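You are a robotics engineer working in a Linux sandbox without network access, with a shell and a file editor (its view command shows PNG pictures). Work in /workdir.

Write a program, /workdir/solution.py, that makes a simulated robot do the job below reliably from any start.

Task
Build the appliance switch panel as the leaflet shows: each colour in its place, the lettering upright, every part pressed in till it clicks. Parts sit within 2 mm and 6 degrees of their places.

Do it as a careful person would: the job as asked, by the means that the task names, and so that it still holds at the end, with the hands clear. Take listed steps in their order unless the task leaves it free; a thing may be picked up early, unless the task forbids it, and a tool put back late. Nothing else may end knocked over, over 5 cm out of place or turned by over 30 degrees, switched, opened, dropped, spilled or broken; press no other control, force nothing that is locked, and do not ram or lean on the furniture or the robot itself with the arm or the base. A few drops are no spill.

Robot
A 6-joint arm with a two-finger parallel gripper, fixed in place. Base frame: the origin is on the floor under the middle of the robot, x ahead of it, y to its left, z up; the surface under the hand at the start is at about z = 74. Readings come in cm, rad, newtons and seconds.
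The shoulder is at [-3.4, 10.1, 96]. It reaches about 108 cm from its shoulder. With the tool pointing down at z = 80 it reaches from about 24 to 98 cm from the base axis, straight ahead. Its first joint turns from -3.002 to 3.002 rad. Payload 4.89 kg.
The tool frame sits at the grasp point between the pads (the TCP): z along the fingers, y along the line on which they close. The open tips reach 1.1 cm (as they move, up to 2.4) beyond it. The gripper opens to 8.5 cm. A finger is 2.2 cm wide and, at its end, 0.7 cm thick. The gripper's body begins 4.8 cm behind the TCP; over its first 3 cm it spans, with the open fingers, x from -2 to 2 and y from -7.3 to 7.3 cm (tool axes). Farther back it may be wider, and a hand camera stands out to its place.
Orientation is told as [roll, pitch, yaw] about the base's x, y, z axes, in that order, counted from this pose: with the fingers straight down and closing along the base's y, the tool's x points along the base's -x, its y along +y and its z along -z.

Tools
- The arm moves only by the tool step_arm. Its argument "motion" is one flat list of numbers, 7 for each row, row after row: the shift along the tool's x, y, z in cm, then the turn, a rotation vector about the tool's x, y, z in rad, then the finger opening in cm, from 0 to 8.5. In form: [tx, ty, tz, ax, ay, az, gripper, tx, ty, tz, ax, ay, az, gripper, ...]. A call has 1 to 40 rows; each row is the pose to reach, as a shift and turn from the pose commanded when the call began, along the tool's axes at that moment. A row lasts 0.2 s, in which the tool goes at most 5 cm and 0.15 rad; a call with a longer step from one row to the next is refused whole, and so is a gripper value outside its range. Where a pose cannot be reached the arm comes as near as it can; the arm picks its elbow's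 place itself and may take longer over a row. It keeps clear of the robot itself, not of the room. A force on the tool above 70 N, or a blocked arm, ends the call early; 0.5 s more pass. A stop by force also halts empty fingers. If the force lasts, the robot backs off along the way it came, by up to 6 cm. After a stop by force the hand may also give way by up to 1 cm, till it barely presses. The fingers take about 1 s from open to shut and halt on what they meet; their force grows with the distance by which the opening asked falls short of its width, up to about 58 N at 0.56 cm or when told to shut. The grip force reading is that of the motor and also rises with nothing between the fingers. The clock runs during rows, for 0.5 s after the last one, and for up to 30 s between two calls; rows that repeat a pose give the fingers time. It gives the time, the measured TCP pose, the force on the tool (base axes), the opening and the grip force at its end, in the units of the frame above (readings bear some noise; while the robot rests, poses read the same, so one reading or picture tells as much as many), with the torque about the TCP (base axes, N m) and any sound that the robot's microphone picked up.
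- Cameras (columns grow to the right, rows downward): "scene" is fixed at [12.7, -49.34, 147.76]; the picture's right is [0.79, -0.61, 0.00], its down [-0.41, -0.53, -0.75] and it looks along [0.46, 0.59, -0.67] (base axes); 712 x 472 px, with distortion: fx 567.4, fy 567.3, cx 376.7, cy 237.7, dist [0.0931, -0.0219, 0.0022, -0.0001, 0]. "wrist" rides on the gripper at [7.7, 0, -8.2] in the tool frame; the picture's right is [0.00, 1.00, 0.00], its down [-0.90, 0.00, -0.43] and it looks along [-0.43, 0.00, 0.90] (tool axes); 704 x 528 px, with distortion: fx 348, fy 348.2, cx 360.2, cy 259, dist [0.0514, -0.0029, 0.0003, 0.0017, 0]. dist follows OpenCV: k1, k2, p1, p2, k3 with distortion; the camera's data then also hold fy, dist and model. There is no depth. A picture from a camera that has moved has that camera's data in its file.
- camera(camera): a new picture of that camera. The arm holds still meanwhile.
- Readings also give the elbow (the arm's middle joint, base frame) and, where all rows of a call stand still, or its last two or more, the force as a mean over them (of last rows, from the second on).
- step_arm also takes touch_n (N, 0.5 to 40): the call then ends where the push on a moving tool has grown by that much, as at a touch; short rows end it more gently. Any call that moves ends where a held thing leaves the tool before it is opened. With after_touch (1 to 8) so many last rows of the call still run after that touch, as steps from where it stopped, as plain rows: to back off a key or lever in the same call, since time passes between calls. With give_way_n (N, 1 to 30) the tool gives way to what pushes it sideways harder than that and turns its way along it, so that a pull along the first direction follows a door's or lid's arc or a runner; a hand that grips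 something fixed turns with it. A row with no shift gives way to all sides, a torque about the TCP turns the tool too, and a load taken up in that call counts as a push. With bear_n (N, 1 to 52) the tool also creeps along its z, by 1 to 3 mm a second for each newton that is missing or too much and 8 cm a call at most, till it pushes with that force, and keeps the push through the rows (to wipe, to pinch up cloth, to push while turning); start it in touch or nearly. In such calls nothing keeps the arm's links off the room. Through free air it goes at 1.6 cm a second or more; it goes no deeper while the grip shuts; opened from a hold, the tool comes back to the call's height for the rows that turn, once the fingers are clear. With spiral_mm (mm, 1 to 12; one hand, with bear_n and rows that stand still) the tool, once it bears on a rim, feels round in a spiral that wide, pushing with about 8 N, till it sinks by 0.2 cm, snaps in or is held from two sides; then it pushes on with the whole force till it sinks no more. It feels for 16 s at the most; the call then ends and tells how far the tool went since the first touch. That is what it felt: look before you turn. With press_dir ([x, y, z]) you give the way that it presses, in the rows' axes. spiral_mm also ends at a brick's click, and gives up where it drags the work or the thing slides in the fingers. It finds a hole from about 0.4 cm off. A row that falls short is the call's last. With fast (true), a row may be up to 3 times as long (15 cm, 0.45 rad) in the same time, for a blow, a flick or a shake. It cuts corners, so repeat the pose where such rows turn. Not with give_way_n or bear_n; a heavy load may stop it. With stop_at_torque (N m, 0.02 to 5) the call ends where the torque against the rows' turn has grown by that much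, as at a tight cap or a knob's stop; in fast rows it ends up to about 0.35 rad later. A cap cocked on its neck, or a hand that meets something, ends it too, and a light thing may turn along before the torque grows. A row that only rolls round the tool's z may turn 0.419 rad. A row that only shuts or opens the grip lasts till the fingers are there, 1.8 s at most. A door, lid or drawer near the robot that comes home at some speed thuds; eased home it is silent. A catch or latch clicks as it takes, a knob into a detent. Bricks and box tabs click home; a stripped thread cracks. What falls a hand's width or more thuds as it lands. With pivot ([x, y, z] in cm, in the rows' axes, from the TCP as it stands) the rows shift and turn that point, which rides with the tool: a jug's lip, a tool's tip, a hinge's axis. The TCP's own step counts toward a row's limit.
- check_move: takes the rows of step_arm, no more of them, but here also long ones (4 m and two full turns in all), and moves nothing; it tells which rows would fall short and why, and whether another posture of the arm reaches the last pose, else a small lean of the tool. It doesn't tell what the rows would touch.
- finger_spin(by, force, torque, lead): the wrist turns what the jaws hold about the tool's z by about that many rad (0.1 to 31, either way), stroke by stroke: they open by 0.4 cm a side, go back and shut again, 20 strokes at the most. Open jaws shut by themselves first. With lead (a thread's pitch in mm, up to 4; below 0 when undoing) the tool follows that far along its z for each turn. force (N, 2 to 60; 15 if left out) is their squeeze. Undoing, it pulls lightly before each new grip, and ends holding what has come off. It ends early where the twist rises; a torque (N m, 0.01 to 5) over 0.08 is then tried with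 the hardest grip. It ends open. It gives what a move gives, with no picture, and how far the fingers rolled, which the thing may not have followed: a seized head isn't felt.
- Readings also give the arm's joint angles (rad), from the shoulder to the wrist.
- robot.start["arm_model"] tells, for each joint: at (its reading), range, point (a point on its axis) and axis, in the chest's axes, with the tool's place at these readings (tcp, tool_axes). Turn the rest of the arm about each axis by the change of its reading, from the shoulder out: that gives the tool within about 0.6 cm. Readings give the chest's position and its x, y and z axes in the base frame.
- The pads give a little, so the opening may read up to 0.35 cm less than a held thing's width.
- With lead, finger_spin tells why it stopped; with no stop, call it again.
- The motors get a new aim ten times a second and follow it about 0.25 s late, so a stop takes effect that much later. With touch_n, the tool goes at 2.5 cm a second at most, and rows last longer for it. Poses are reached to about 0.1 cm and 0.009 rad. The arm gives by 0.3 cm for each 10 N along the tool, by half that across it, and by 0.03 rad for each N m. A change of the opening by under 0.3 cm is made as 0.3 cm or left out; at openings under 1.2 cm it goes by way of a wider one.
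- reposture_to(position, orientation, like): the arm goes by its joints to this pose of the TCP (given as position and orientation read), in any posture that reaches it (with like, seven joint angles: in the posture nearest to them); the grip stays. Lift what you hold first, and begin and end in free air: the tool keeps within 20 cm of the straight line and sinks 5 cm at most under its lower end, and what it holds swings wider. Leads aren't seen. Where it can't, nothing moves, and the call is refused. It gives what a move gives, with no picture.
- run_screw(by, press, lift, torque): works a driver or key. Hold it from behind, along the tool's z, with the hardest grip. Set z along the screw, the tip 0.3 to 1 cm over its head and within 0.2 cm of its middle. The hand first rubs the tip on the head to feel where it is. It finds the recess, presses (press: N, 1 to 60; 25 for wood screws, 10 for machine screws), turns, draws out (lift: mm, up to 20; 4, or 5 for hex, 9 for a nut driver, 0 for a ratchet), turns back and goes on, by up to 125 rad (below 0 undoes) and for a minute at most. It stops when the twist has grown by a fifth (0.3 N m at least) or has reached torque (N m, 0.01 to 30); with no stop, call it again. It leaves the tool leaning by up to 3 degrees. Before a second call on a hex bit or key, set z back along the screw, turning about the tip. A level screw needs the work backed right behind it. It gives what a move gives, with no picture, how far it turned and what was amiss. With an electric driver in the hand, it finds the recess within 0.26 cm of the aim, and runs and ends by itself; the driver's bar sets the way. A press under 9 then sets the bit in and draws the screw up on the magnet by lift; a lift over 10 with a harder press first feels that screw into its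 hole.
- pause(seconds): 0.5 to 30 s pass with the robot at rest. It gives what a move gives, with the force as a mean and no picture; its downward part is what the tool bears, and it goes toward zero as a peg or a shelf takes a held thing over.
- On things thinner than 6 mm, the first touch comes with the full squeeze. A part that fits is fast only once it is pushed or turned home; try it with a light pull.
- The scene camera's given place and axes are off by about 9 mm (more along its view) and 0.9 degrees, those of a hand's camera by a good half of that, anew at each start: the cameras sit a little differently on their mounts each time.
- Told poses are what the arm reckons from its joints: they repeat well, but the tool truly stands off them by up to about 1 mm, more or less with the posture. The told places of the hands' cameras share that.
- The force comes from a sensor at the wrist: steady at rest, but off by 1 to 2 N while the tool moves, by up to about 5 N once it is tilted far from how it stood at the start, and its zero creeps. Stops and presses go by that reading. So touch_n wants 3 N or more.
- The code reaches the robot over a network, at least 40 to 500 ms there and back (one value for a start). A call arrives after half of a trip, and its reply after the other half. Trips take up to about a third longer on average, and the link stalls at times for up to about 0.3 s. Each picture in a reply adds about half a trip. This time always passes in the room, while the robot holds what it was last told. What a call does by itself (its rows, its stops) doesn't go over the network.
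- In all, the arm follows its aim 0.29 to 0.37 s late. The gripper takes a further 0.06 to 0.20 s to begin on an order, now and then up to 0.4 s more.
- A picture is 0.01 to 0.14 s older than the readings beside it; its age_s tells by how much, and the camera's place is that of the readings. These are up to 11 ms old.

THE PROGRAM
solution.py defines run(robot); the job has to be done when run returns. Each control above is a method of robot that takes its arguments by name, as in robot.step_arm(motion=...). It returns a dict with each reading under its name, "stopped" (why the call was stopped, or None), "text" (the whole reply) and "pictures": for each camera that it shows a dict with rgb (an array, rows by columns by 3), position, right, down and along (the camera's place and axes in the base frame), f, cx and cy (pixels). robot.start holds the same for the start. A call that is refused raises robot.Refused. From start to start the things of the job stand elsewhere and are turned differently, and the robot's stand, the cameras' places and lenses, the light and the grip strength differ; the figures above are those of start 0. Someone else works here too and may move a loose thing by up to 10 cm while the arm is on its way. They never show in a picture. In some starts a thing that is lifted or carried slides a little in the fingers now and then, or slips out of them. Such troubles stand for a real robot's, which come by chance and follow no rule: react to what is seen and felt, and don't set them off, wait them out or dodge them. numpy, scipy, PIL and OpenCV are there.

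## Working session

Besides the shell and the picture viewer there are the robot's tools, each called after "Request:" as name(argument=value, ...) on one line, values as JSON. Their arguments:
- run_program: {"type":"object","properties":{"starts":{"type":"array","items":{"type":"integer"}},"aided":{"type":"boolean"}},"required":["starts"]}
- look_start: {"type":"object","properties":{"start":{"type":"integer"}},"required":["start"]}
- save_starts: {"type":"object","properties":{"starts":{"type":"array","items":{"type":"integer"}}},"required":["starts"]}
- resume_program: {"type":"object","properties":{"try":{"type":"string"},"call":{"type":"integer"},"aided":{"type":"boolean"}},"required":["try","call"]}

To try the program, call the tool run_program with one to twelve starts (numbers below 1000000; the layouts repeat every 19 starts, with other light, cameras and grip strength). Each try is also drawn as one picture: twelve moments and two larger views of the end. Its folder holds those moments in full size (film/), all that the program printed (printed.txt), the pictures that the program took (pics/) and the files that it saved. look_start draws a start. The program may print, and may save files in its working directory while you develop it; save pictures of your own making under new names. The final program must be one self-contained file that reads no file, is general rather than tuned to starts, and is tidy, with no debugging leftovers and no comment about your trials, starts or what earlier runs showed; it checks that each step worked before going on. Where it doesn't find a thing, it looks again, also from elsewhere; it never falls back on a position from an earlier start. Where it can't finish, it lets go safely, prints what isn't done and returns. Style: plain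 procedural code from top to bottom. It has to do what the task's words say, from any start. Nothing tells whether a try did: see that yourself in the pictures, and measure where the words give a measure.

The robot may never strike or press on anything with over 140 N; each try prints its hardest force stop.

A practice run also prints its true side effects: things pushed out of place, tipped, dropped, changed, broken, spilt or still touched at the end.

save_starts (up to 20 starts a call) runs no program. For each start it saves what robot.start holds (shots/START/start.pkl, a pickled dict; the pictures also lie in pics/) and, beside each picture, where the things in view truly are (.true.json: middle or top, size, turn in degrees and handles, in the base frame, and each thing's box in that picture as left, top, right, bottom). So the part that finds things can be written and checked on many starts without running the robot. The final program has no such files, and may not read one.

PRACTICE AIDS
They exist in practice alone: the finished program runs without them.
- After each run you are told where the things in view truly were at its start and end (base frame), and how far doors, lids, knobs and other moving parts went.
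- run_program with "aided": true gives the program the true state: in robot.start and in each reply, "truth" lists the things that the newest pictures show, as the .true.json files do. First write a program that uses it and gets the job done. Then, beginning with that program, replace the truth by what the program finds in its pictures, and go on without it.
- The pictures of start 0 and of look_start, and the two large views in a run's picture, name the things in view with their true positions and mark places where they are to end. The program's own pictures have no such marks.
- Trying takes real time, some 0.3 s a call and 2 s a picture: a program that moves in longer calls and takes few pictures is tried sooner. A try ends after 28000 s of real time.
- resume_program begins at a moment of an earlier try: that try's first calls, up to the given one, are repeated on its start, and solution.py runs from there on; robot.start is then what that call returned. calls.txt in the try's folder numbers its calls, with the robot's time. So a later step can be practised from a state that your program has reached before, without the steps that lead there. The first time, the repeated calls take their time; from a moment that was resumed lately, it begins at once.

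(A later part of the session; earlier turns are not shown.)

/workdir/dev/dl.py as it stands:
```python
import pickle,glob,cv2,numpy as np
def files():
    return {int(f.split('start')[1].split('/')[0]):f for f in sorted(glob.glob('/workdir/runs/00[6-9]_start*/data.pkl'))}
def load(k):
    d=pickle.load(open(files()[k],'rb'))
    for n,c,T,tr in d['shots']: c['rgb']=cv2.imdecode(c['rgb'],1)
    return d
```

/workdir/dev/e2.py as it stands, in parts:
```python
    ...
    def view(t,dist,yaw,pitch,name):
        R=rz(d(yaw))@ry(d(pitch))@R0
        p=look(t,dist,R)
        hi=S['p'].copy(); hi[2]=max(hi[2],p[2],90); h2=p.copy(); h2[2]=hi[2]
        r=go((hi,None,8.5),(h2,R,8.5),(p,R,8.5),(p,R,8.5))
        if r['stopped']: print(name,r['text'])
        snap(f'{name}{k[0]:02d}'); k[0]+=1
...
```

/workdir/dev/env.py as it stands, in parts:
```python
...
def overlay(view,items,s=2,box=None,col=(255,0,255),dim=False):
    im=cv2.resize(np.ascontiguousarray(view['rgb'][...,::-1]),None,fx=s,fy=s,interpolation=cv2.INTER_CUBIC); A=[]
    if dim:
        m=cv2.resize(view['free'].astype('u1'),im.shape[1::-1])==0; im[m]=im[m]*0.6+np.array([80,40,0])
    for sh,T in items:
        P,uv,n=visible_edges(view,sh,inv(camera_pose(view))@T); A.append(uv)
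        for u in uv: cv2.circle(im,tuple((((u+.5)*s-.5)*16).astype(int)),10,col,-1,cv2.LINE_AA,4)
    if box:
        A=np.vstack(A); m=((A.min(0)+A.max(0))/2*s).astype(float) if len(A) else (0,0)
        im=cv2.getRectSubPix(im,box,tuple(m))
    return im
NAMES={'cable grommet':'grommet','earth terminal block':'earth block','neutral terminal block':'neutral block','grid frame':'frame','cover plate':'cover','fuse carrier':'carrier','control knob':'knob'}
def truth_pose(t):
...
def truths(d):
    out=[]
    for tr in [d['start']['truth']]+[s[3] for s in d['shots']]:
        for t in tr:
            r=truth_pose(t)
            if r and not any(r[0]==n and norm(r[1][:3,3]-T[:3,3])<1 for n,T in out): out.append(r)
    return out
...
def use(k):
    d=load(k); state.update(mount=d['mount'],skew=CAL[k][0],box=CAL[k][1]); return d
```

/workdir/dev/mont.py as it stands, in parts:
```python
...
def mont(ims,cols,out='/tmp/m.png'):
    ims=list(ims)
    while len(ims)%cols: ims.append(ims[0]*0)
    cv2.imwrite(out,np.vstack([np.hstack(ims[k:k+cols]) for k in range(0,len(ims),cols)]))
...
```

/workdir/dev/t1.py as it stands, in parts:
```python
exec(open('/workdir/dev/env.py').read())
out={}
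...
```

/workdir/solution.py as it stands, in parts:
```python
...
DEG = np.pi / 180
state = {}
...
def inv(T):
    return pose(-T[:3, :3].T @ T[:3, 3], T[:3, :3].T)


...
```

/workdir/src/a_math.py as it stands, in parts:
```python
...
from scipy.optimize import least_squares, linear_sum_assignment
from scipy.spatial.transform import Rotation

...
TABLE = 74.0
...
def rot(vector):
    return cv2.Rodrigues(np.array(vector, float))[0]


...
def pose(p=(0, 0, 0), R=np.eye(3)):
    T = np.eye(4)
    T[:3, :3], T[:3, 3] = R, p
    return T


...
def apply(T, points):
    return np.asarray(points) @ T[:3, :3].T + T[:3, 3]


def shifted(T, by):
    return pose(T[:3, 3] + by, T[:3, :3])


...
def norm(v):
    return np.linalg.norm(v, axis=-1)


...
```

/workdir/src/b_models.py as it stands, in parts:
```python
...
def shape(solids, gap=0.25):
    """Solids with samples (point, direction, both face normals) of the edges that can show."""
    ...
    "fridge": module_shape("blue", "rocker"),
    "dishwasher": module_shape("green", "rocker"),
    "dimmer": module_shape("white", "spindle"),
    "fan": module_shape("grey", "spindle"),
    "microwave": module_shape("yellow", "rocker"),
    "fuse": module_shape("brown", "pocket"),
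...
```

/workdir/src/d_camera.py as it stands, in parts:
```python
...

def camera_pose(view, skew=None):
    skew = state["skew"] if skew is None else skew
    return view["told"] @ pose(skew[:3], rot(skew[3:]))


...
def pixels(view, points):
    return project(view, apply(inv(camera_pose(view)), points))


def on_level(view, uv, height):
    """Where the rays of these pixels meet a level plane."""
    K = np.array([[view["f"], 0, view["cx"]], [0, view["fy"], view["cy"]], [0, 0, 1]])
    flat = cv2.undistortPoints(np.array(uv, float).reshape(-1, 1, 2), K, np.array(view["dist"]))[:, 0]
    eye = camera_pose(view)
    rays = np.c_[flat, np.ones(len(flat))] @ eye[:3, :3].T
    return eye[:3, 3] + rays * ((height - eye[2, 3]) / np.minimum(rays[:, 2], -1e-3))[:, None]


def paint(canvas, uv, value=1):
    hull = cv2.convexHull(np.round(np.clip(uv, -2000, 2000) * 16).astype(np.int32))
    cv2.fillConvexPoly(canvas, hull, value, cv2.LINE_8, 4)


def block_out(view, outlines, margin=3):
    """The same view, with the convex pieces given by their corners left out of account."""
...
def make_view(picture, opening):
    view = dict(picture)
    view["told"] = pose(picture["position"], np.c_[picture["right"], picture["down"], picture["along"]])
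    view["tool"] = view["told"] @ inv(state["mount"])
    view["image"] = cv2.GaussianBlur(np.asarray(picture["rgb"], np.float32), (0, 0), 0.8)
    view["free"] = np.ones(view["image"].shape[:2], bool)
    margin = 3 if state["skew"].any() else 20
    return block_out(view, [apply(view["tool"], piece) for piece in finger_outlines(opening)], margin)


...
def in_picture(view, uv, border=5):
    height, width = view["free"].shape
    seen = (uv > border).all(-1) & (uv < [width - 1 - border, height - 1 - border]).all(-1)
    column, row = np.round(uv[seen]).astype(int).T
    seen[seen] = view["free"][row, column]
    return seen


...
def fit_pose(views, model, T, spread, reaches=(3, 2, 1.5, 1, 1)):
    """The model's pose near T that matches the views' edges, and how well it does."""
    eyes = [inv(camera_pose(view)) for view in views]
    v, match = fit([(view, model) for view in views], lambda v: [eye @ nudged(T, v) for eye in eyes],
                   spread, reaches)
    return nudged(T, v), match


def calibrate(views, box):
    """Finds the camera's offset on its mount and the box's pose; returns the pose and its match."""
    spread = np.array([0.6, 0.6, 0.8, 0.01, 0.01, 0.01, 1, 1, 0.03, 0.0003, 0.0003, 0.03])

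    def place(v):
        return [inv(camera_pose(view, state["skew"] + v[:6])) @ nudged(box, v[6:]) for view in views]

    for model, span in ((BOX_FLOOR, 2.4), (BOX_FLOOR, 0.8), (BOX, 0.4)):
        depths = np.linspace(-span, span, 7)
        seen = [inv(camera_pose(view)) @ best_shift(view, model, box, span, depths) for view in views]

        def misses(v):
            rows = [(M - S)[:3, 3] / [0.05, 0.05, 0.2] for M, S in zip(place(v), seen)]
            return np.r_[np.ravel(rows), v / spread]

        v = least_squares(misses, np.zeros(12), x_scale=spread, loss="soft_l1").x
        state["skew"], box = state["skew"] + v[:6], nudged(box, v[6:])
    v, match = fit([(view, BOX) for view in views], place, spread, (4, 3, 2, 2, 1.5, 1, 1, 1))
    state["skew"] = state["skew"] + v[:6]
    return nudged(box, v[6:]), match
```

View /tmp/m.png

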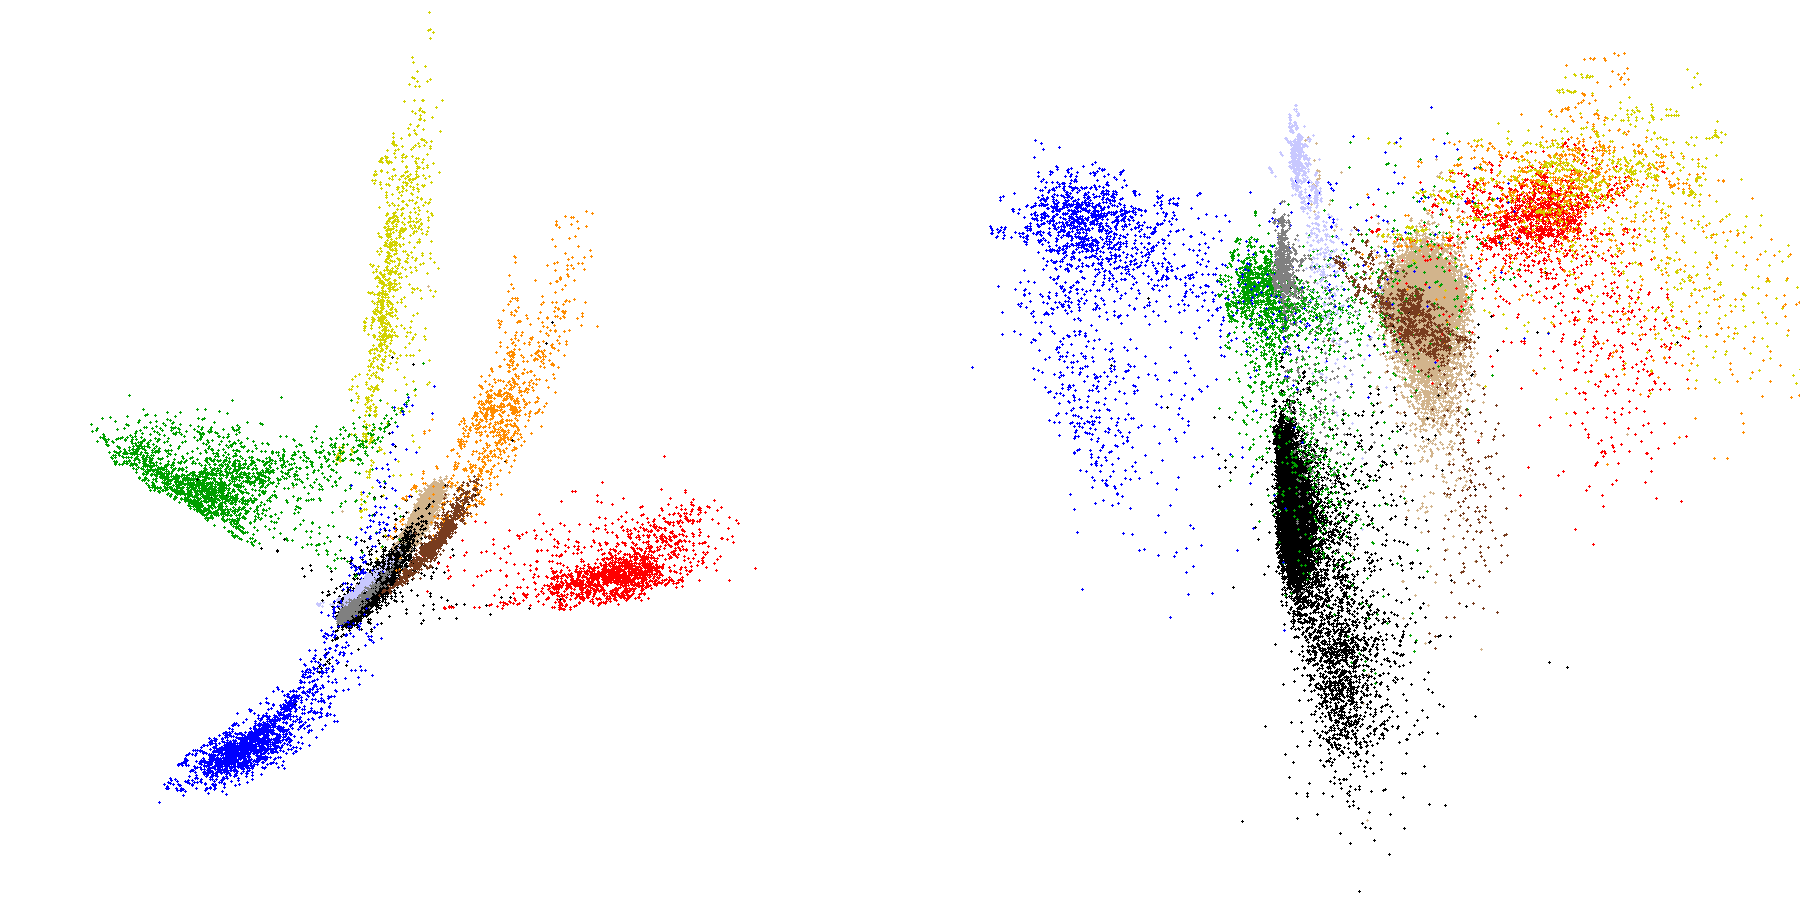

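```bash
cd /workdir && python - <<'E'
s=open('src/d_camera.py').read()
s=s.replace('''def camera_pose(view, skew=None):
    skew = state["skew"] if skew is None else skew
    return''','''def camera_pose(view, skew):
    return''')
s=s.replace('camera_pose(view))','view["eye"])').replace('= camera_pose(view)\n','= view["eye"]\n')
s=s.replace('''    view["tool"] = view["told"] @ inv(state["mount"])
''','''    view["tool"] = view["told"] @ inv(state["mount"])
    view["eye"] = camera_pose(view, state["skew"])
''')
s=s.replace('''    for model, span in ((BOX_FLOOR, 2.4), (BOX_FLOOR, 0.8), (BOX, 0.4)):
        depths = np.linspace(-span, span, 7)
''','''    for model, span in ((BOX_FLOOR, 2.7), (BOX_FLOOR, 0.8), (BOX, 0.4)):
        views = [{**view, "eye": camera_pose(view, state["skew"])} for view in views]
        depths = np.linspace(-span, span, 7)
''')
open('src/d_camera.py','w').write(s)
E
sed -i "s/inv(camera_pose(view))/inv(view['eye'])/" dev/env.py; sed -i "s/camera_pose(v)/v['eye']/" dev/t2.py
cat > src/e_find.py <<'E'

# ---------------------------------------------------------------- finding things

def chroma_and_light(image):
    logs = np.log(image + 8)
    return logs[..., :2] - logs[..., 1:], logs.max(-1)


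def colour_cast(view):
    """The camera's tint, from the bare table that fills most of the view."""
    chroma = chroma_and_light(view["image"])[0][view["free"]][::7]
    usual = np.median(chroma, 0)
    for _ in range(3):
        usual = np.median(chroma[norm(chroma - usual) < 0.1], 0)
    return (usual - TABLE_CHROMA).astype(np.float32)


def features(view):
    chroma, light = chroma_and_light(view["image"])
    chroma = chroma - state["cast"]
    bare = ((norm(chroma - TABLE_CHROMA) < 0.12) & view["free"]).astype(np.float32)
    sums = np.dstack([light * bare, bare])
    near = cv2.GaussianBlur(cv2.resize(sums, None, fx=1 / 8, fy=1 / 8, interpolation=cv2.INTER_AREA), (0, 0), 5)
    near = cv2.resize(near + 0.02 * near.mean((0, 1)) + [5e-4, 1e-4], bare.shape[::-1]).astype(np.float32)
    return chroma, light - near[..., 0] / near[..., 1]
TABLE_CHROMA=np.array([0.215,0.255],np.float32)
E
cat > dev/t2.py <<'E'
exec(open('/workdir/dev/env.py').read())
S={}
for k in sorted(files()):
    d=use(k); TR=truths(d)
    views=[(n,make_view(c,8.5)) for n,c,T,tr in d['shots']]
    state['cast']=colour_cast(views[0][1]); print(k,state['cast'],end=' ')
    for n,v in views:
        img=np.dstack(features(v)); eye=v['eye'][:3,3]
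        lab=np.zeros(img.shape[:2],np.uint8); cols=[None]
        for name,T in sorted(TR+[('box',state['box'])],key=lambda r:-norm(r[1][:3,3]-eye)):
            if not in_picture(v,pixels(v,T[None,:3,3]),5)[0] : continue
            e=apply(inv(T),eye)
            for b in sorted((BOX if name=='box' else SHAPES[name])['solids'],key=lambda b:-abs(e[2]-np.clip(e[2],b['corners'][:,2].min(),b['corners'][:,2].max()))):
                key=(name,b['colour'],tuple(T[:2,3]))
                if key not in cols: cols.append(key)
                paint(lab,pixels(v,apply(T,b['corners'])),cols.index(key))
        v2=block_out(v,[apply(state['box'],b['corners']) for b in BOX['solids']])
        for i,key in enumerate(cols[1:],1):
            big=key[0] in('frame','cover','box')
            if not big and n=='over': continue
            m=cv2.erode((lab==i).astype('u1'),np.ones((5,5),'u1'))>0; m&=v['free'] if big else v2['free']
            if m.sum()<20: continue
            ring=(cv2.dilate((lab==i).astype('u1'),np.ones((41,41),'u1'))>0)&(cv2.dilate(lab,np.ones((9,9),'u1'))==0)&v2['free']
            px=img[m]; px=px[np.random.permutation(len(px))[:60]]
            S.setdefault(key[1]+(' '+key[0] if big else ''),[]).append((k,n,key[0],px))
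            if not big:
                px=img[ring]; S.setdefault('table',[]).append((k,n,key[0],px[np.random.permutation(len(px))[:30]]))
pickle.dump(S,open('/tmp/S.pkl','wb'))
print()
for c,L in S.items():
    p=np.vstack([r[3] for r in L]); m=np.median(p[:,:2],0); h=np.arctan2(m[1],m[0])
    if norm(m)<0.15: h=45*DEG
    u=np.array([np.cos(h),np.sin(h)]); F=np.c_[p[:,:2]@u,p[:,:2]@[-u[1],u[0]],p[:,2]]
    print(f'{c:12s} hue {h/DEG:5.0f}',*[np.percentile(F[:,i],[2,16,50,84,98]).round(2) for i in range(3)])
E
python dev/t2.py
```

```text
1 [-0.015 -0.004] 2 [0.12  0.101] 3 [0.033 0.018] 4 [ 0.007 -0.005] 5 [0.056 0.081] 6 [0.081 0.039] 7 [0.016 0.014] 8 [-0.009  0.01 ] 9 [0.02  0.059] 10 [-0.012  0.024] 11 [ 0.038 -0.012] 12 [ 0.    -0.027] 13 [0.033 0.016] 14 [-0.075 -0.078] 15 [0.022 0.025] 16 [-0.052 -0.071] 17 [0.06  0.085] 18 [ 0.    -0.019] 19 [0.034 0.028] 
steel frame  hue    45 [-0.12 -0.08 -0.04  0.    0.23] [-0.05 -0.03 -0.02 -0.    0.04] [-0.4   0.    0.3   0.49  0.81]
white cover  hue    45 [-0.05 -0.03  0.    0.04  0.1 ] [-0.02 -0.01  0.    0.01  0.03] [0.19 0.44 0.54 0.64 0.84]
wood box     hue    60 [0.13 0.18 0.21 0.25 0.3 ] [-0.03 -0.01  0.    0.01  0.02] [-0.36  0.01  0.15  0.24  0.36]
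white box    hue    45 [-0.05 -0.02  0.01  0.06  0.12] [-0.02 -0.01  0.    0.01  0.03] [-0.28  0.1   0.35  0.57  0.92]
hole box     hue    56 [0.12 0.17 0.2  0.25 0.3 ] [-0.03 -0.01  0.    0.01  0.03] [-0.72 -0.46 -0.24 -0.03  0.21]
green        hue   137 [0.21 0.41 0.59 0.78 0.93] [-0.45 -0.14  0.03  0.12  0.17] [-0.91 -0.51 -0.04  0.1   0.3 ]
table        hue    49 [0.26 0.31 0.35 0.39 0.43] [-0.03 -0.01 -0.    0.01  0.03] [-0.29 -0.09  0.01  0.07  0.14]
dark         hue    45 [-0.07 -0.04 -0.01  0.1   0.26] [-0.07 -0.04 -0.03 -0.01  0.02] [-1.47 -1.13 -0.73 -0.55 -0.32]
blue         hue  -123 [-0.27  0.3   0.57  0.69  0.79] [-0.17 -0.08 -0.01  0.05  0.14] [-0.72 -0.33  0.14  0.31  0.45]
green box    hue   140 [0.24 0.35 0.46 0.58 0.67] [-0.07 -0.04 -0.    0.04  0.07] [-0.3  -0.13  0.01  0.19  0.4 ]
blue box     hue  -120 [0.09 0.19 0.28 0.37 0.45] [-0.03 -0.01 -0.    0.01  0.02] [-0.08  0.11  0.28  0.44  0.61]
brown        hue    34 [0.13 0.24 0.36 0.46 0.53] [-0.06 -0.03 -0.    0.04  0.08] [-0.91 -0.49 -0.07  0.04  0.24]
hole         hue    35 [0.07 0.36 0.44 0.52 0.6 ] [-0.12 -0.04 -0.    0.04  0.09] [-2.18 -1.58 -1.15 -0.89 -0.61]
red          hue     6 [0.36 0.74 0.92 1.09 1.23] [-0.1  -0.05  0.    0.1   0.2 ] [-0.5  -0.17  0.25  0.36  0.46]
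white        hue    45 [-0.07 -0.04  0.02  0.09  0.18] [-0.02 -0.01 -0.    0.01  0.03] [-0.2   0.1   0.42  0.52  0.58]
yellow       hue    83 [0.41 0.71 1.06 1.43 1.7 ] [-0.13 -0.06 -0.01  0.04  0.09] [-0.28  0.02  0.39  0.53  0.7 ]
orange       hue    51 [0.28 0.57 0.83 1.12 1.34] [-0.14 -0.09 -0.    0.09  0.23] [-0.31  0.02  0.35  0.51  0.71]
grey         hue    45 [-0.1  -0.07 -0.04  0.03  0.17] [-0.05 -0.04 -0.02 -0.01 -0.  ] [-0.7  -0.37  0.1   0.2   0.31]
red box      hue     4 [0.21 0.34 0.6  0.77 0.84] [-0.03 -0.01  0.    0.02  0.04] [0.3  0.36 0.42 0.47 0.54]
steel        hue    45 [-0.08 -0.05 -0.01  0.09  0.26] [-0.04 -0.03 -0.01 -0.    0.02] [-0.41 -0.16  0.16  0.38  0.54]
```

```bash
cd /workdir && cat > src/e_find.py <<'E'

# ---------------------------------------------------------------- finding things

# Colours in log space: hue in degrees, strength and its spread, spread across the hue,
# and lightness against the table nearby with its spread.
COLOURS = {
    "table": (49, 0.35, 0.06, 0.02, -0.03, 0.18),
    "dark": (30, 0.03, 0.09, 0.04, -0.85, 0.26),
    "grey": (45, -0.02, 0.06, 0.035, 0.0, 0.2),
    "white": (45, 0.02, 0.06, 0.025, 0.48, 0.2),
    "steel": (45, -0.03, 0.07, 0.035, 0.25, 0.3),
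    "wood": (60, 0.21, 0.04, 0.02, 0.12, 0.15),
    "hole": (45, 0.32, 0.12, 0.06, -0.8, 0.45),
    "brown": (34, 0.36, 0.11, 0.035, -0.15, 0.28),
    "red": (6, 0.85, 0.22, 0.08, 0.15, 0.28),
    "orange": (51, 0.87, 0.22, 0.09, 0.28, 0.25),
    "yellow": (83, 1.05, 0.3, 0.07, 0.3, 0.25),
    "green": (137, 0.6, 0.16, 0.14, -0.1, 0.3),
    "blue": (237, 0.55, 0.16, 0.08, 0.05, 0.3),
}


def hue_axes(colour):
    return rot(Z * COLOURS[colour][0] * DEG)[:2, :2].astype(np.float32)


TABLE_CHROMA = hue_axes("table")[:, 0] * COLOURS["table"][1]


def chroma_and_light(image):
    logs = np.log(image + 8)
    return logs[..., :2] - logs[..., 1:], logs.max(-1)


def colour_cast(view):
    """The camera's tint, from the bare table that fills most of the view."""
    chroma = chroma_and_light(view["image"])[0][view["free"]][::7]
    usual = np.median(chroma, 0)
    for _ in range(3):
        usual = np.median(chroma[norm(chroma - usual) < 0.1], 0)
    return usual - TABLE_CHROMA


def colour_evidence(view):
    """For each colour a map that is positive where a pixel has it and is not bare table."""
    chroma, light = chroma_and_light(view["image"])
    chroma = chroma - state["cast"]
    bare = ((norm(chroma - TABLE_CHROMA) < 0.12) & view["free"]).astype(np.float32)
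    sums = cv2.resize(np.dstack([light * bare, bare]), None, fx=1 / 8, fy=1 / 8, interpolation=cv2.INTER_AREA)
    sums = cv2.GaussianBlur(sums, (0, 0), 5) + 0.02 * sums.mean((0, 1)) + np.float32([5e-4, 1e-4])
    light = light - cv2.resize(sums[..., 0] / sums[..., 1], bare.shape[::-1])
    costs = {}
    for colour, (_, strength, along, across, lightness, spread) in COLOURS.items():
        turned = cv2.transform(chroma, hue_axes(colour).T)
        costs[colour] = 0.5 * (((turned[..., 0] - strength) / along) ** 2 + (turned[..., 1] / across) ** 2
                               + ((light - lightness) / spread) ** 2)
    bar = np.minimum(costs["table"] - 1, 4.5)
    evidence = {colour: np.clip(bar - cost, -2.5, 3.5) for colour, cost in costs.items()}
    evidence["table"] = np.clip(4.5 - costs["table"], -2.5, 3.5)
    return evidence


def middle(model):
    return (model["corners"].min(0) + model["corners"].max(0)) / 2


def radius(model):
    return norm(model["corners"] - middle(model)).max()


def resting(model, up):
    """The model's pose at rest on z = 0, over the origin, with its axis 'up' on top."""
    faces = ConvexHull(model["corners"] - middle(model)).equations
    under = faces[np.argmax(faces[:, :3] @ up / faces[:, 3])]
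    R = Rotation.align_vectors([-Z], [under[:3]])[0].as_matrix()
    return pose(-Z * under[3] - R @ middle(model), R)


def turned_about(T, point, angle):
    return pose(point, rot(Z * angle)) @ shifted(T, -point)


def window(view, evidence, centre, half, cells):
    """The evidence within half cm of a point, resampled to so many cells for each cm."""
    uv = pixels(view, centre)
    zoom = cells * apply(inv(view["eye"]), centre)[2] / view["f"]
    size = 2 * int(half * cells * 1.25) + 1
    corner = uv - (size // 2) / zoom
    warp = np.c_[zoom * np.eye(2), -zoom * corner]
    maps = {colour: cv2.warpAffine(values * view["free"], warp, (size, size)) for colour, values in evidence.items()}
    return {"view": view, "maps": maps, "corner": corner, "zoom": zoom, "cells": cells}


def correlate(patch, model, T):
    """Slides the model's silhouette over a window; returns the best score and the pose there."""
    view, centre = patch["view"], apply(T, middle(model))
    uv = pixels(view, np.vstack([centre, apply(T, model["corners"])]))
    uv = (uv[1:] - uv[0]) * patch["zoom"]
    half = min(int(np.abs(uv).max()) + 4, len(patch["maps"]["table"]) // 2)
    labels = np.zeros((2 * half + 1,) * 2, np.uint8)
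    outlines = np.split(uv + half, np.cumsum([len(body["corners"]) for body in model["solids"]])[:-1])
    eye_height = apply(inv(T), view["eye"][:3, 3])[2]
    colours = list(dict.fromkeys(body["colour"] for body in model["solids"]))
    for body, outline in sorted(zip(model["solids"], outlines),
                                key=lambda pair: -np.abs(pair[0]["corners"][[0, -1], 2] - eye_height).min()):
        paint(labels, outline, 1 + colours.index(body["colour"]))
    rim = (cv2.dilate(labels, np.ones((7, 7), np.uint8)) > 0) & (labels == 0)
    scores = 0
    for index, colour in enumerate(colours, 1):
        inside = (labels == index).astype(np.float32)
        kernel = inside - rim * np.float32(0.5 * inside.sum() / max(1, (labels > 0).sum()))
        scores = scores + cv2.matchTemplate(patch["maps"][colour], kernel, cv2.TM_CCORR)
    _, score, _, place = cv2.minMaxLoc(scores)
    found = on_level(view, [(np.array(place) + half) / patch["zoom"] + patch["corner"]], centre[2])[0]
    return score / patch["cells"] ** 2, shifted(T, found - centre)


def search(view, evidence, names, centre, span):
    """The likeliest of the named things, at rest within span cm of centre: (score, name, pose)."""
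    size = max(radius(SHAPES[name]) for name in names)
    patch = window(view, evidence, centre, size + span + 0.5, 20 / size)
    trials = []
    for name in names:
        model = SHAPES[name]
        for rest, turns in RESTS[name]:
            level = pose(centre * [1, 1, 0] + Z * TABLE)
            options = [correlate(patch, model, level @ pose(R=rot(Z * yaw)) @ rest)
                       for yaw in np.arange(0, turns, 15) * DEG]
            trials.append((*max(options, key=lambda option: option[0]), name))
    best = []
    for _, T, name in sorted(trials, key=lambda trial: -trial[0])[:4]:
        model = SHAPES[name]
        centre = apply(T, middle(model))
        patch = window(view, evidence, centre, size + 1, 30 / size)
        best += [(*correlate(patch, model, turned_about(T, centre, yaw * DEG)), name) for yaw in range(-9, 10, 3)]
    score, T, name = max(best, key=lambda trial: trial[0])
    return score, name, T


def outlines(name, T):
    return [apply(T, body["corners"]) for body in SHAPES[name]["solids"]]


def silhouette(view, name, T):
    mask = np.zeros(view["free"].shape, np.uint8)
    for corners in outlines(name, T):
        paint(mask, pixels(view, corners))
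    return mask > 0


def share_in_sight(view, name, T):
    return in_picture(view, pixels(view, apply(T, SHAPES[name]["samples"][:, 0]))).mean()


def small_parts(view, centre, reach):
    """The small parts that a view shows within reach cm of centre."""
    evidence = colour_evidence(view)
    vivid = np.max([evidence[colour] for colour in ("dark", "red", "green", "blue")], 0) > 1
    scale = view["f"] / norm(view["eye"][:3, 3] - centre)
    density = cv2.GaussianBlur((vivid & view["free"]).astype(np.float32), (0, 0), 0.6 * scale)
    rows, columns = np.nonzero((density == cv2.dilate(density, np.ones((9, 9)))) & (density > 0.3))
    parts = []
    for row, column in sorted(zip(rows, columns), key=lambda at: -density[at]):
        seed = on_level(view, [(column, row)], TABLE + 1.2)[0]
        if norm((seed - centre)[:2]) > reach or not view["free"][row, column]:
            continue
        near = window(view, evidence, seed, 3.5, 4)["maps"]
        amount = {colour: (values > 1).sum() / 16 for colour, values in near.items()}
        names = [name for name in SMALL if amount[TINTS[name]] > 0.4 and amount[SHAPES[name]["solids"][0]["colour"]] > 1]
        if not names or amount["table"] < 10:
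            continue
        score, name, T = search(view, evidence, names, seed, 1.5)
        T, match = fit_pose([view], SHAPES[name], T, [0.3, 0.3, 0.01, 0.02, 0.02, 0.1])
        mask = silhouette(view, name, T)
        area = (mask & view["free"]).sum() * (apply(inv(view["eye"]), T[:3, 3])[2] / view["f"]) ** 2
        part = {"name": name, "pose": T, "match": match, "merit": score / max(area, 1),
                "sight": share_in_sight(view, name, T)}
        if part["merit"] > 1 and match > 0.3:
            parts.append(part)
            view = block_out(view, outlines(name, T), 1)
    return parts


MODULES = ("oven", "hob", "fridge", "dishwasher", "dimmer", "fan", "microwave", "fuse")
SMALL = MODULES + ("grommet", "knob", "earth block", "neutral block", "carrier")
TINTS = {name: SHAPES[name]["solids"][2 if name in MODULES else 0]["colour"] for name in SHAPES}


def rests(name):
    """Ways to lie on the table, each with the turn in degrees after which it looks the same."""
    if name in MODULES:
        ways = (-Y, 360), (Z, 180), (X, 360), (-Z, 180)
    elif name == "carrier":
        ways = (Z, 180), (Y, 360), (X, 360), (-Z, 180)
    elif name == "grommet":
        ways = (Z, 1), (rot(Z * 7.5 * DEG) @ X, 360), (-Z, 1)
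    elif name == "knob":
        ways = (Z, 1), (rot(Z * 7.5 * DEG) @ X, 180)
    else:
        ways = (Z, 180), (X, 360)
    return [(resting(SHAPES[name], up), turns) for up, turns in ways]


RESTS = {name: rests(name) for name in SHAPES}
E
sed -i 's/^from scipy.spatial.transform/from scipy.spatial import ConvexHull\nfrom scipy.spatial.transform/' src/a_math.py
cat > dev/t3.py <<'E'
exec(open('/workdir/dev/env.py').read())
ks=[int(a) for a in sys.argv[1:]] or sorted(files())
ims=[]
for k in ks:
    d=use(k); TR=truths(d); t0=time.time()
    views=[(n,make_view(c,8.5)) for n,c,T,tr in d['shots']]
    state['cast']=colour_cast(views[0][1]); seen=set(); G=[]
    for i,(n,v) in enumerate(views):
        if n not in('survey','near'): continue
        v=block_out(v,[apply(state['box'],b['corners']) for b in BOX['solids']]+[o for nm,T in TR if nm in('frame','cover') for o in outlines(nm,T)],1)
        c=on_level(v,[(v['cx'],v['cy'])],TABLE)[0]
        for p in small_parts(v,c,24 if n=='survey' else 9):
            pc=apply(p['pose'],middle(SHAPES[p['name']]))
            j=np.argmin([norm(apply(T,middle(SHAPES[nm]))-pc) for nm,T in TR]); nm,T=TR[j]; e=norm(apply(T,middle(SHAPES[nm]))-pc)
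            ax=np.arccos(min(1,T[:3,2]@p['pose'][:3,2]))/DEG
            if nm not in('grommet','knob'): ax=max(ax,np.arccos(min(1,abs(T[:3,0]@p['pose'][:3,0])))/DEG)
            ok=nm==p['name'] and e<0.4 and ax<8
            if ok: seen.add(j); G.append((n=='near',e,ax,p['merit'],p['match']))
            elif not (p['name']=='knob' and e>2.5 and p['match']>.7):
                print('  BAD',len(ims),k,i,n,p['name'],'truth',nm,'e %.2f ax %.0f merit %.2f match %.2f sight %.2f'%(e,ax,p['merit'],p['match'],p['sight']))
                im=overlay(v,[(SHAPES[p['name']],p['pose'])],3,(240,240),dim=True).copy(); cv2.putText(im,str(len(ims))+p['name'],(3,15),0,.5,(255,255,255)); ims.append(im)
    G=np.array(G); N=G[G[:,0]>0]
    print(k,'missing',[nm for j,(nm,T) in enumerate(TR) if j not in seen and nm in SMALL],'near e',N[:,1].max().round(2),'ax',N[:,2].max().round(1),'merit',np.percentile(G[:,3],[0,10,50]),'match',np.percentile(G[:,4],[0,10,50]),round(time.time()-t0,1))
if ims: mont(ims[:54],9)
E
python dev/t3.py 2 7 13 14
```

```text
  BAD 0 2 7 survey fan truth dimmer e 0.13 ax 3 merit 2.91 match 0.83 sight 1.00
  BAD 1 2 8 survey grommet truth grommet e 0.04 ax 180 merit 3.77 match 0.59 sight 1.00
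  BAD 2 2 9 survey grommet truth grommet e 0.31 ax 180 merit 3.67 match 0.73 sight 1.00
  BAD 3 2 9 survey grommet truth grommet e 0.25 ax 180 merit 3.26 match 0.73 sight 1.00
  BAD 4 2 11 survey grommet truth grommet e 0.32 ax 180 merit 3.74 match 0.78 sight 1.00
  BAD 5 2 12 survey grommet truth grommet e 0.19 ax 180 merit 3.81 match 0.73 sight 1.00
  BAD 6 2 14 survey fuse truth dimmer e 1.32 ax 81 merit 1.65 match 0.56 sight 0.31
  BAD 7 2 20 near grommet truth grommet e 0.09 ax 180 merit 4.27 match 0.73 sight 1.00
  BAD 8 2 20 near knob truth grommet e 5.95 ax 90 merit 3.18 match 0.41 sight 1.00
2 missing ['grommet'] near e 0.08 ax 2.2 merit [2.343 2.447 2.894] match [0.611 0.714 0.816] 11.1
  BAD 9 7 7 survey fan truth dimmer e 0.21 ax 2 merit 2.78 match 0.71 sight 0.74
  BAD 10 7 9 survey knob truth carrier e 6.64 ax 90 merit 2.53 match 0.45 sight 1.00
  BAD 11 7 11 survey grommet truth grommet e 0.26 ax 180 merit 3.86 match 0.66 sight 1.00
  BAD 12 7 12 survey grommet truth grommet e 0.32 ax 180 merit 3.70 match 0.76 sight 1.00
  BAD 13 7 12 survey earth block truth earth block e 0.16 ax 90 merit 2.63 match 0.70 sight 1.00
  BAD 14 7 12 survey knob truth frame e 6.31 ax 90 merit 1.74 match 0.54 sight 0.30
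  BAD 15 7 13 survey grommet truth grommet e 0.22 ax 180 merit 3.84 match 0.58 sight 1.00
  BAD 16 7 18 near grommet truth grommet e 0.12 ax 180 merit 4.35 match 0.69 sight 1.00
  BAD 17 7 18 near earth block truth earth block e 0.29 ax 90 merit 2.69 match 0.76 sight 1.00
  BAD 18 7 22 near grommet truth grommet e 0.19 ax 180 merit 4.48 match 0.49 sight 1.00
7 missing ['grommet'] near e 0.12 ax 2.2 merit [2.164 2.501 2.878] match [0.593 0.715 0.811] 9.9
  BAD 19 13 8 survey knob truth knob e 0.39 ax 90 merit 2.96 match 0.37 sight 1.00
  BAD 20 13 9 survey knob truth knob e 0.35 ax 90 merit 3.15 match 0.47 sight 1.00
  BAD 21 13 11 survey grommet truth grommet e 0.34 ax 180 merit 3.55 match 0.73 sight 1.00
  BAD 22 13 11 survey grommet truth grommet e 0.23 ax 180 merit 3.62 match 0.61 sight 1.00
  BAD 23 13 11 survey knob truth neutral block e 15.88 ax 90 merit 3.14 match 0.47 sight 1.00
  BAD 24 13 11 survey neutral block truth neutral block e 0.12 ax 90 merit 2.50 match 0.69 sight 1.00
  BAD 25 13 12 survey grommet truth grommet e 0.25 ax 180 merit 3.54 match 0.66 sight 1.00
  BAD 26 13 12 survey grommet truth grommet e 0.28 ax 180 merit 3.53 match 0.64 sight 1.00
  BAD 27 13 14 survey fuse truth hob e 1.16 ax 166 merit 1.40 match 0.31 sight 0.49
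  BAD 28 13 21 near grommet truth grommet e 0.29 ax 180 merit 4.19 match 0.63 sight 1.00
  BAD 29 13 21 near grommet truth grommet e 0.12 ax 180 merit 4.25 match 0.64 sight 1.00
13 missing ['grommet', 'grommet'] near e 0.14 ax 2.6 merit [2.016 2.173 2.682] match [0.444 0.647 0.719] 10.4
  BAD 30 14 7 survey fuse truth dimmer e 0.58 ax 0 merit 2.37 match 0.81 sight 1.00
  BAD 31 14 8 survey grommet truth grommet e 0.32 ax 180 merit 3.69 match 0.80 sight 1.00
  BAD 32 14 8 survey fan truth fuse e 0.90 ax 3 merit 2.48 match 0.65 sight 0.40
  BAD 33 14 9 survey grommet truth grommet e 0.15 ax 180 merit 3.70 match 0.79 sight 1.00
  BAD 34 14 9 survey knob truth earth block e 10.42 ax 90 merit 2.88 match 0.54 sight 1.00
  BAD 35 14 11 survey grommet truth grommet e 0.27 ax 180 merit 3.77 match 0.79 sight 1.00
  BAD 36 14 11 survey carrier truth carrier e 0.35 ax 180 merit 3.30 match 0.72 sight 1.00
  BAD 37 14 11 survey knob truth frame e 6.53 ax 90 merit 2.74 match 0.44 sight 0.37
  BAD 38 14 11 survey knob truth frame e 5.54 ax 90 merit 2.37 match 0.56 sight 0.23
  BAD 39 14 11 survey knob truth frame e 5.45 ax 90 merit 1.85 match 0.55 sight 0.19
  BAD 40 14 11 survey knob truth frame e 4.00 ax 90 merit 2.52 match 0.50 sight 0.50
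  BAD 41 14 11 survey knob truth frame e 1.97 ax 90 merit 2.12 match 0.49 sight 0.50
  BAD 42 14 11 survey knob truth frame e 1.73 ax 90 merit 1.79 match 0.46 sight 0.51
  BAD 43 14 12 survey grommet truth grommet e 0.44 ax 180 merit 3.51 match 0.81 sight 1.00
  BAD 44 14 12 survey knob truth earth block e 10.70 ax 90 merit 2.66 match 0.55 sight 1.00
  BAD 45 14 12 survey grommet truth frame e 6.21 ax 90 merit 1.73 match 0.62 sight 0.35
  BAD 46 14 12 survey knob truth frame e 3.52 ax 90 merit 2.66 match 0.47 sight 0.49
  BAD 47 14 12 survey knob truth frame e 1.41 ax 90 merit 2.20 match 0.51 sight 0.49
  BAD 48 14 12 survey knob truth frame e 2.24 ax 90 merit 1.97 match 0.50 sight 0.45
  BAD 49 14 14 survey oven truth oven e 0.79 ax 90 merit 2.26 match 0.63 sight 1.00
  BAD 50 14 22 near grommet truth grommet e 0.28 ax 180 merit 4.39 match 0.76 sight 1.00
14 missing ['grommet', 'grommet'] near e 0.21 ax 2.6 merit [2.01  2.313 2.716] match [0.567 0.714 0.795] 13.5
```

View /tmp/m.png

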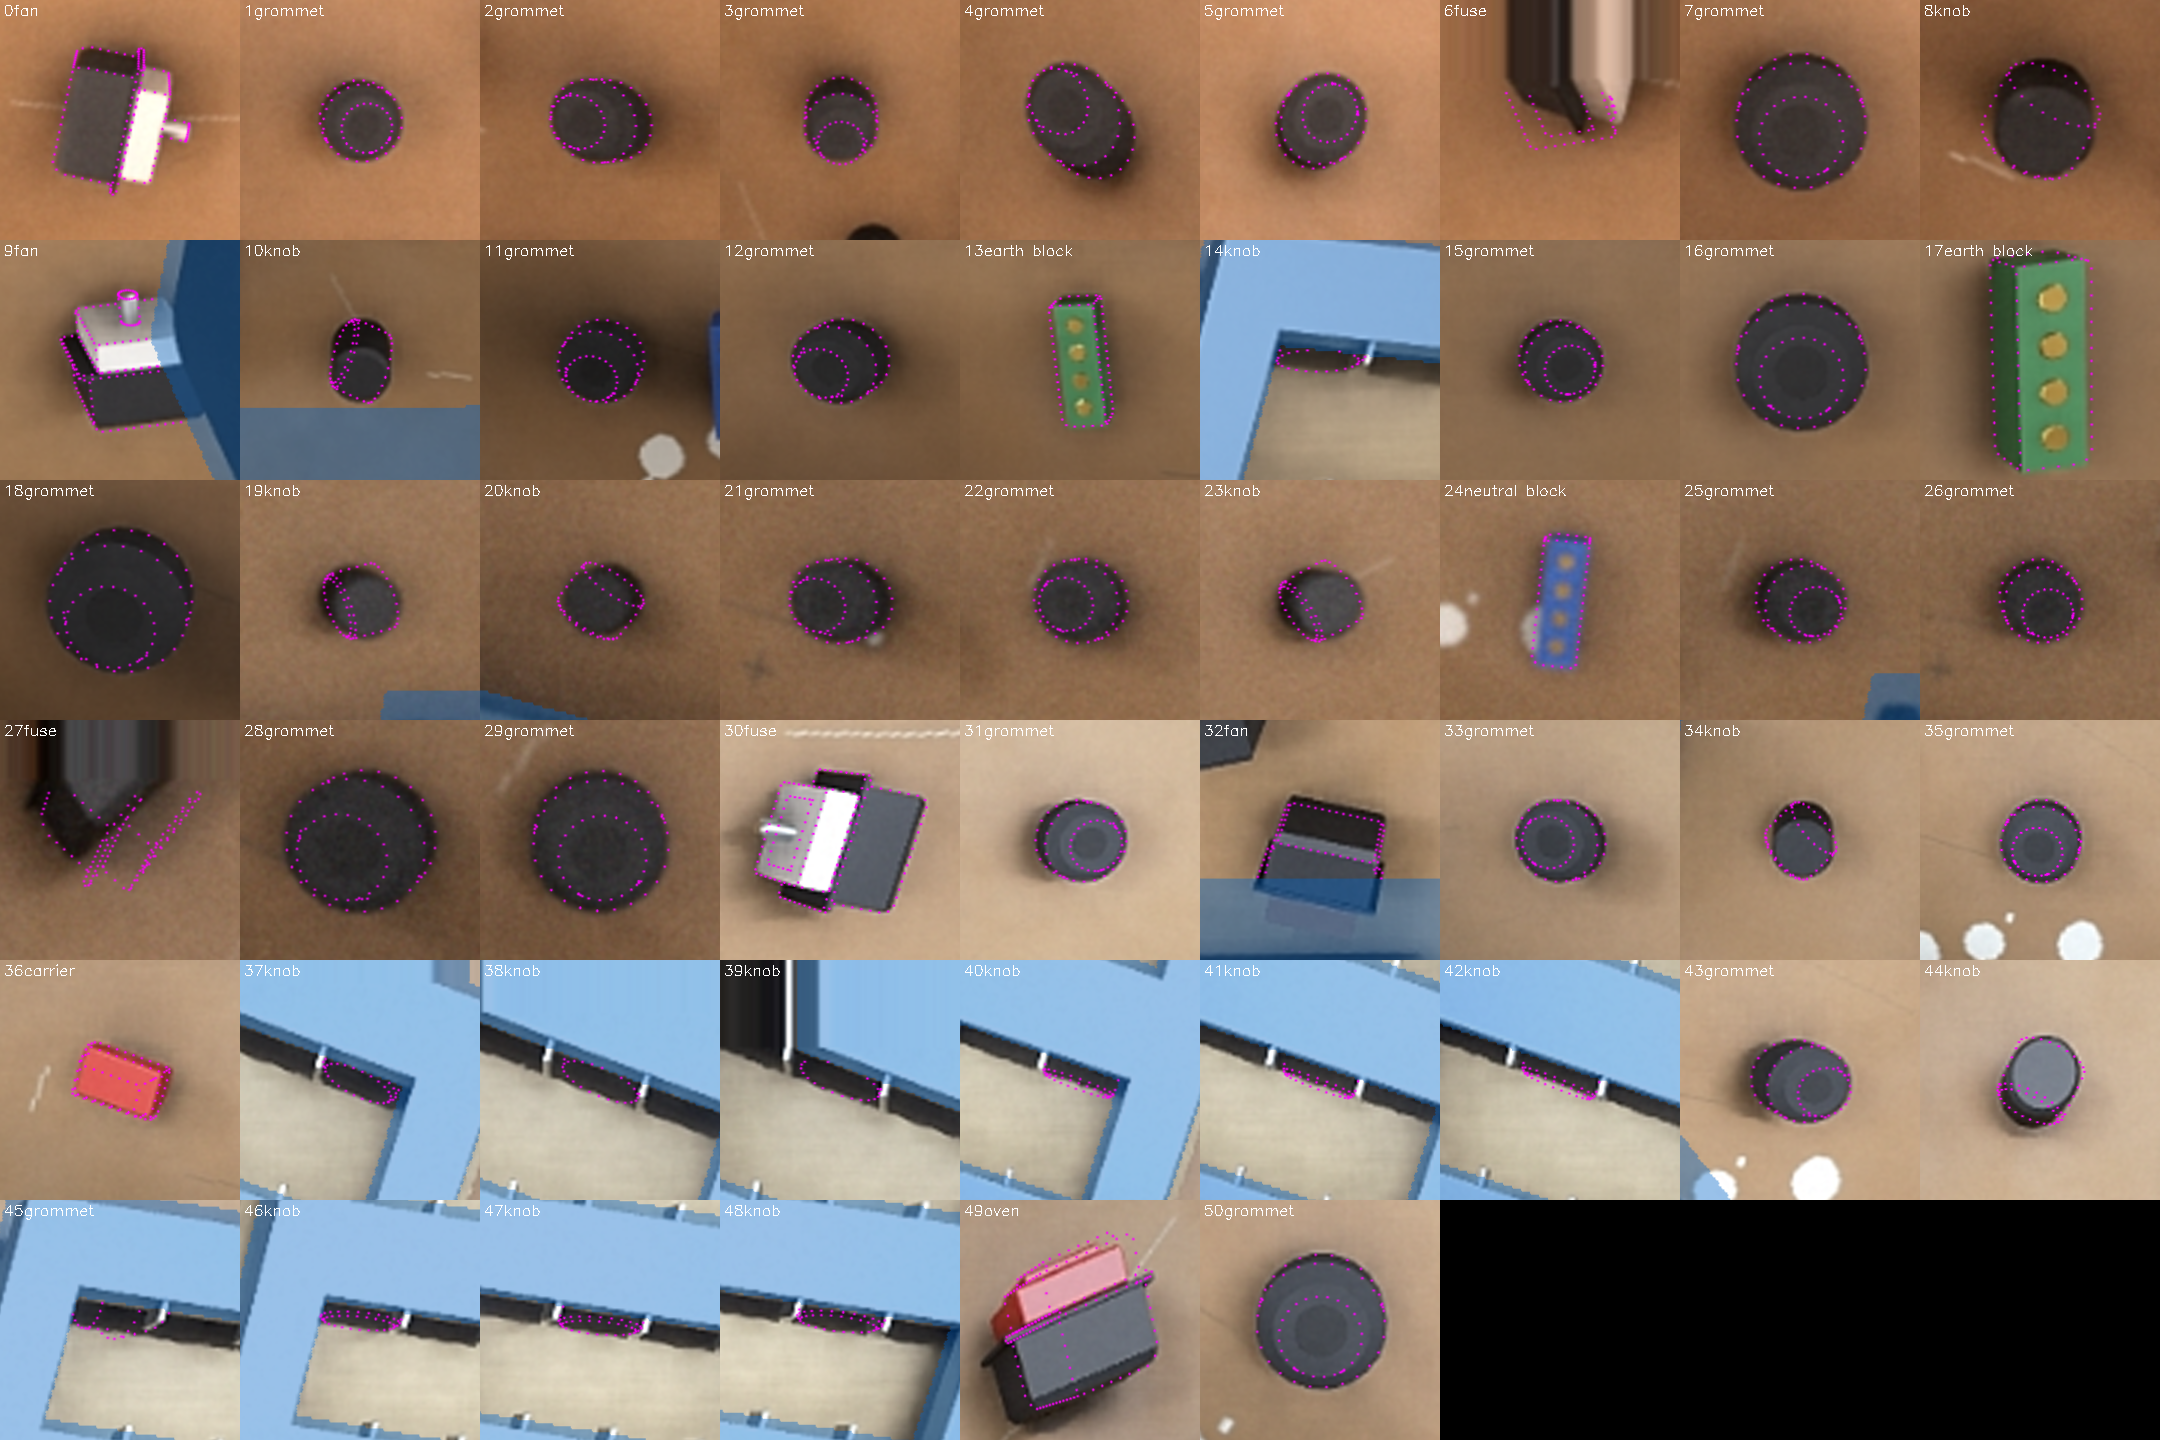

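```bash
cd /workdir && cat > /tmp/v.py <<'E'
exec(open('/workdir/dev/env.py').read())
ims=[]
for k in (14,12,1,9):
    d=use(k); TR=truths(d)
    views=[make_view(c,8.5) for n,c,T,tr in d['shots'] if n!='over']
    for want in ('grommet','knob','carrier','earth block'):
        best=[]
        for nm,T in TR:
            if nm!=want: continue
            for v in views:
                if share_in_sight(v,nm,T)<1: continue
                r=v['eye'][:3,3]-T[:3,3]; ob=np.arccos(r[2]/norm(r))/DEG
                if ob>25: best.append((apply(inv(v['eye']),T[:3,3])[2]-ob*.15,ob,v,T))
        for _,ob,v,T in sorted(best,key=lambda b:b[0])[:1]:
            v={**v,'rgb':(255*(v['rgb']/255)**.6).astype('u1')}
            ims.append(overlay(v,[(SHAPES[want],T)],4,(330,330)))
            im=overlay(v,[(SHAPES[want],T)],4,(330,330),col=(0,0,0)); 
            uv=pixels(v,apply(T,middle(SHAPES[want]))); ims.append(cv2.getRectSubPix(cv2.resize(np.ascontiguousarray(v['rgb'][...,::-1]),None,fx=4,fy=4,interpolation=cv2.INTER_CUBIC),(330,330),tuple(uv*4)))
mont(ims,8)
E
python /tmp/v.py
```

```text
(no output)
```

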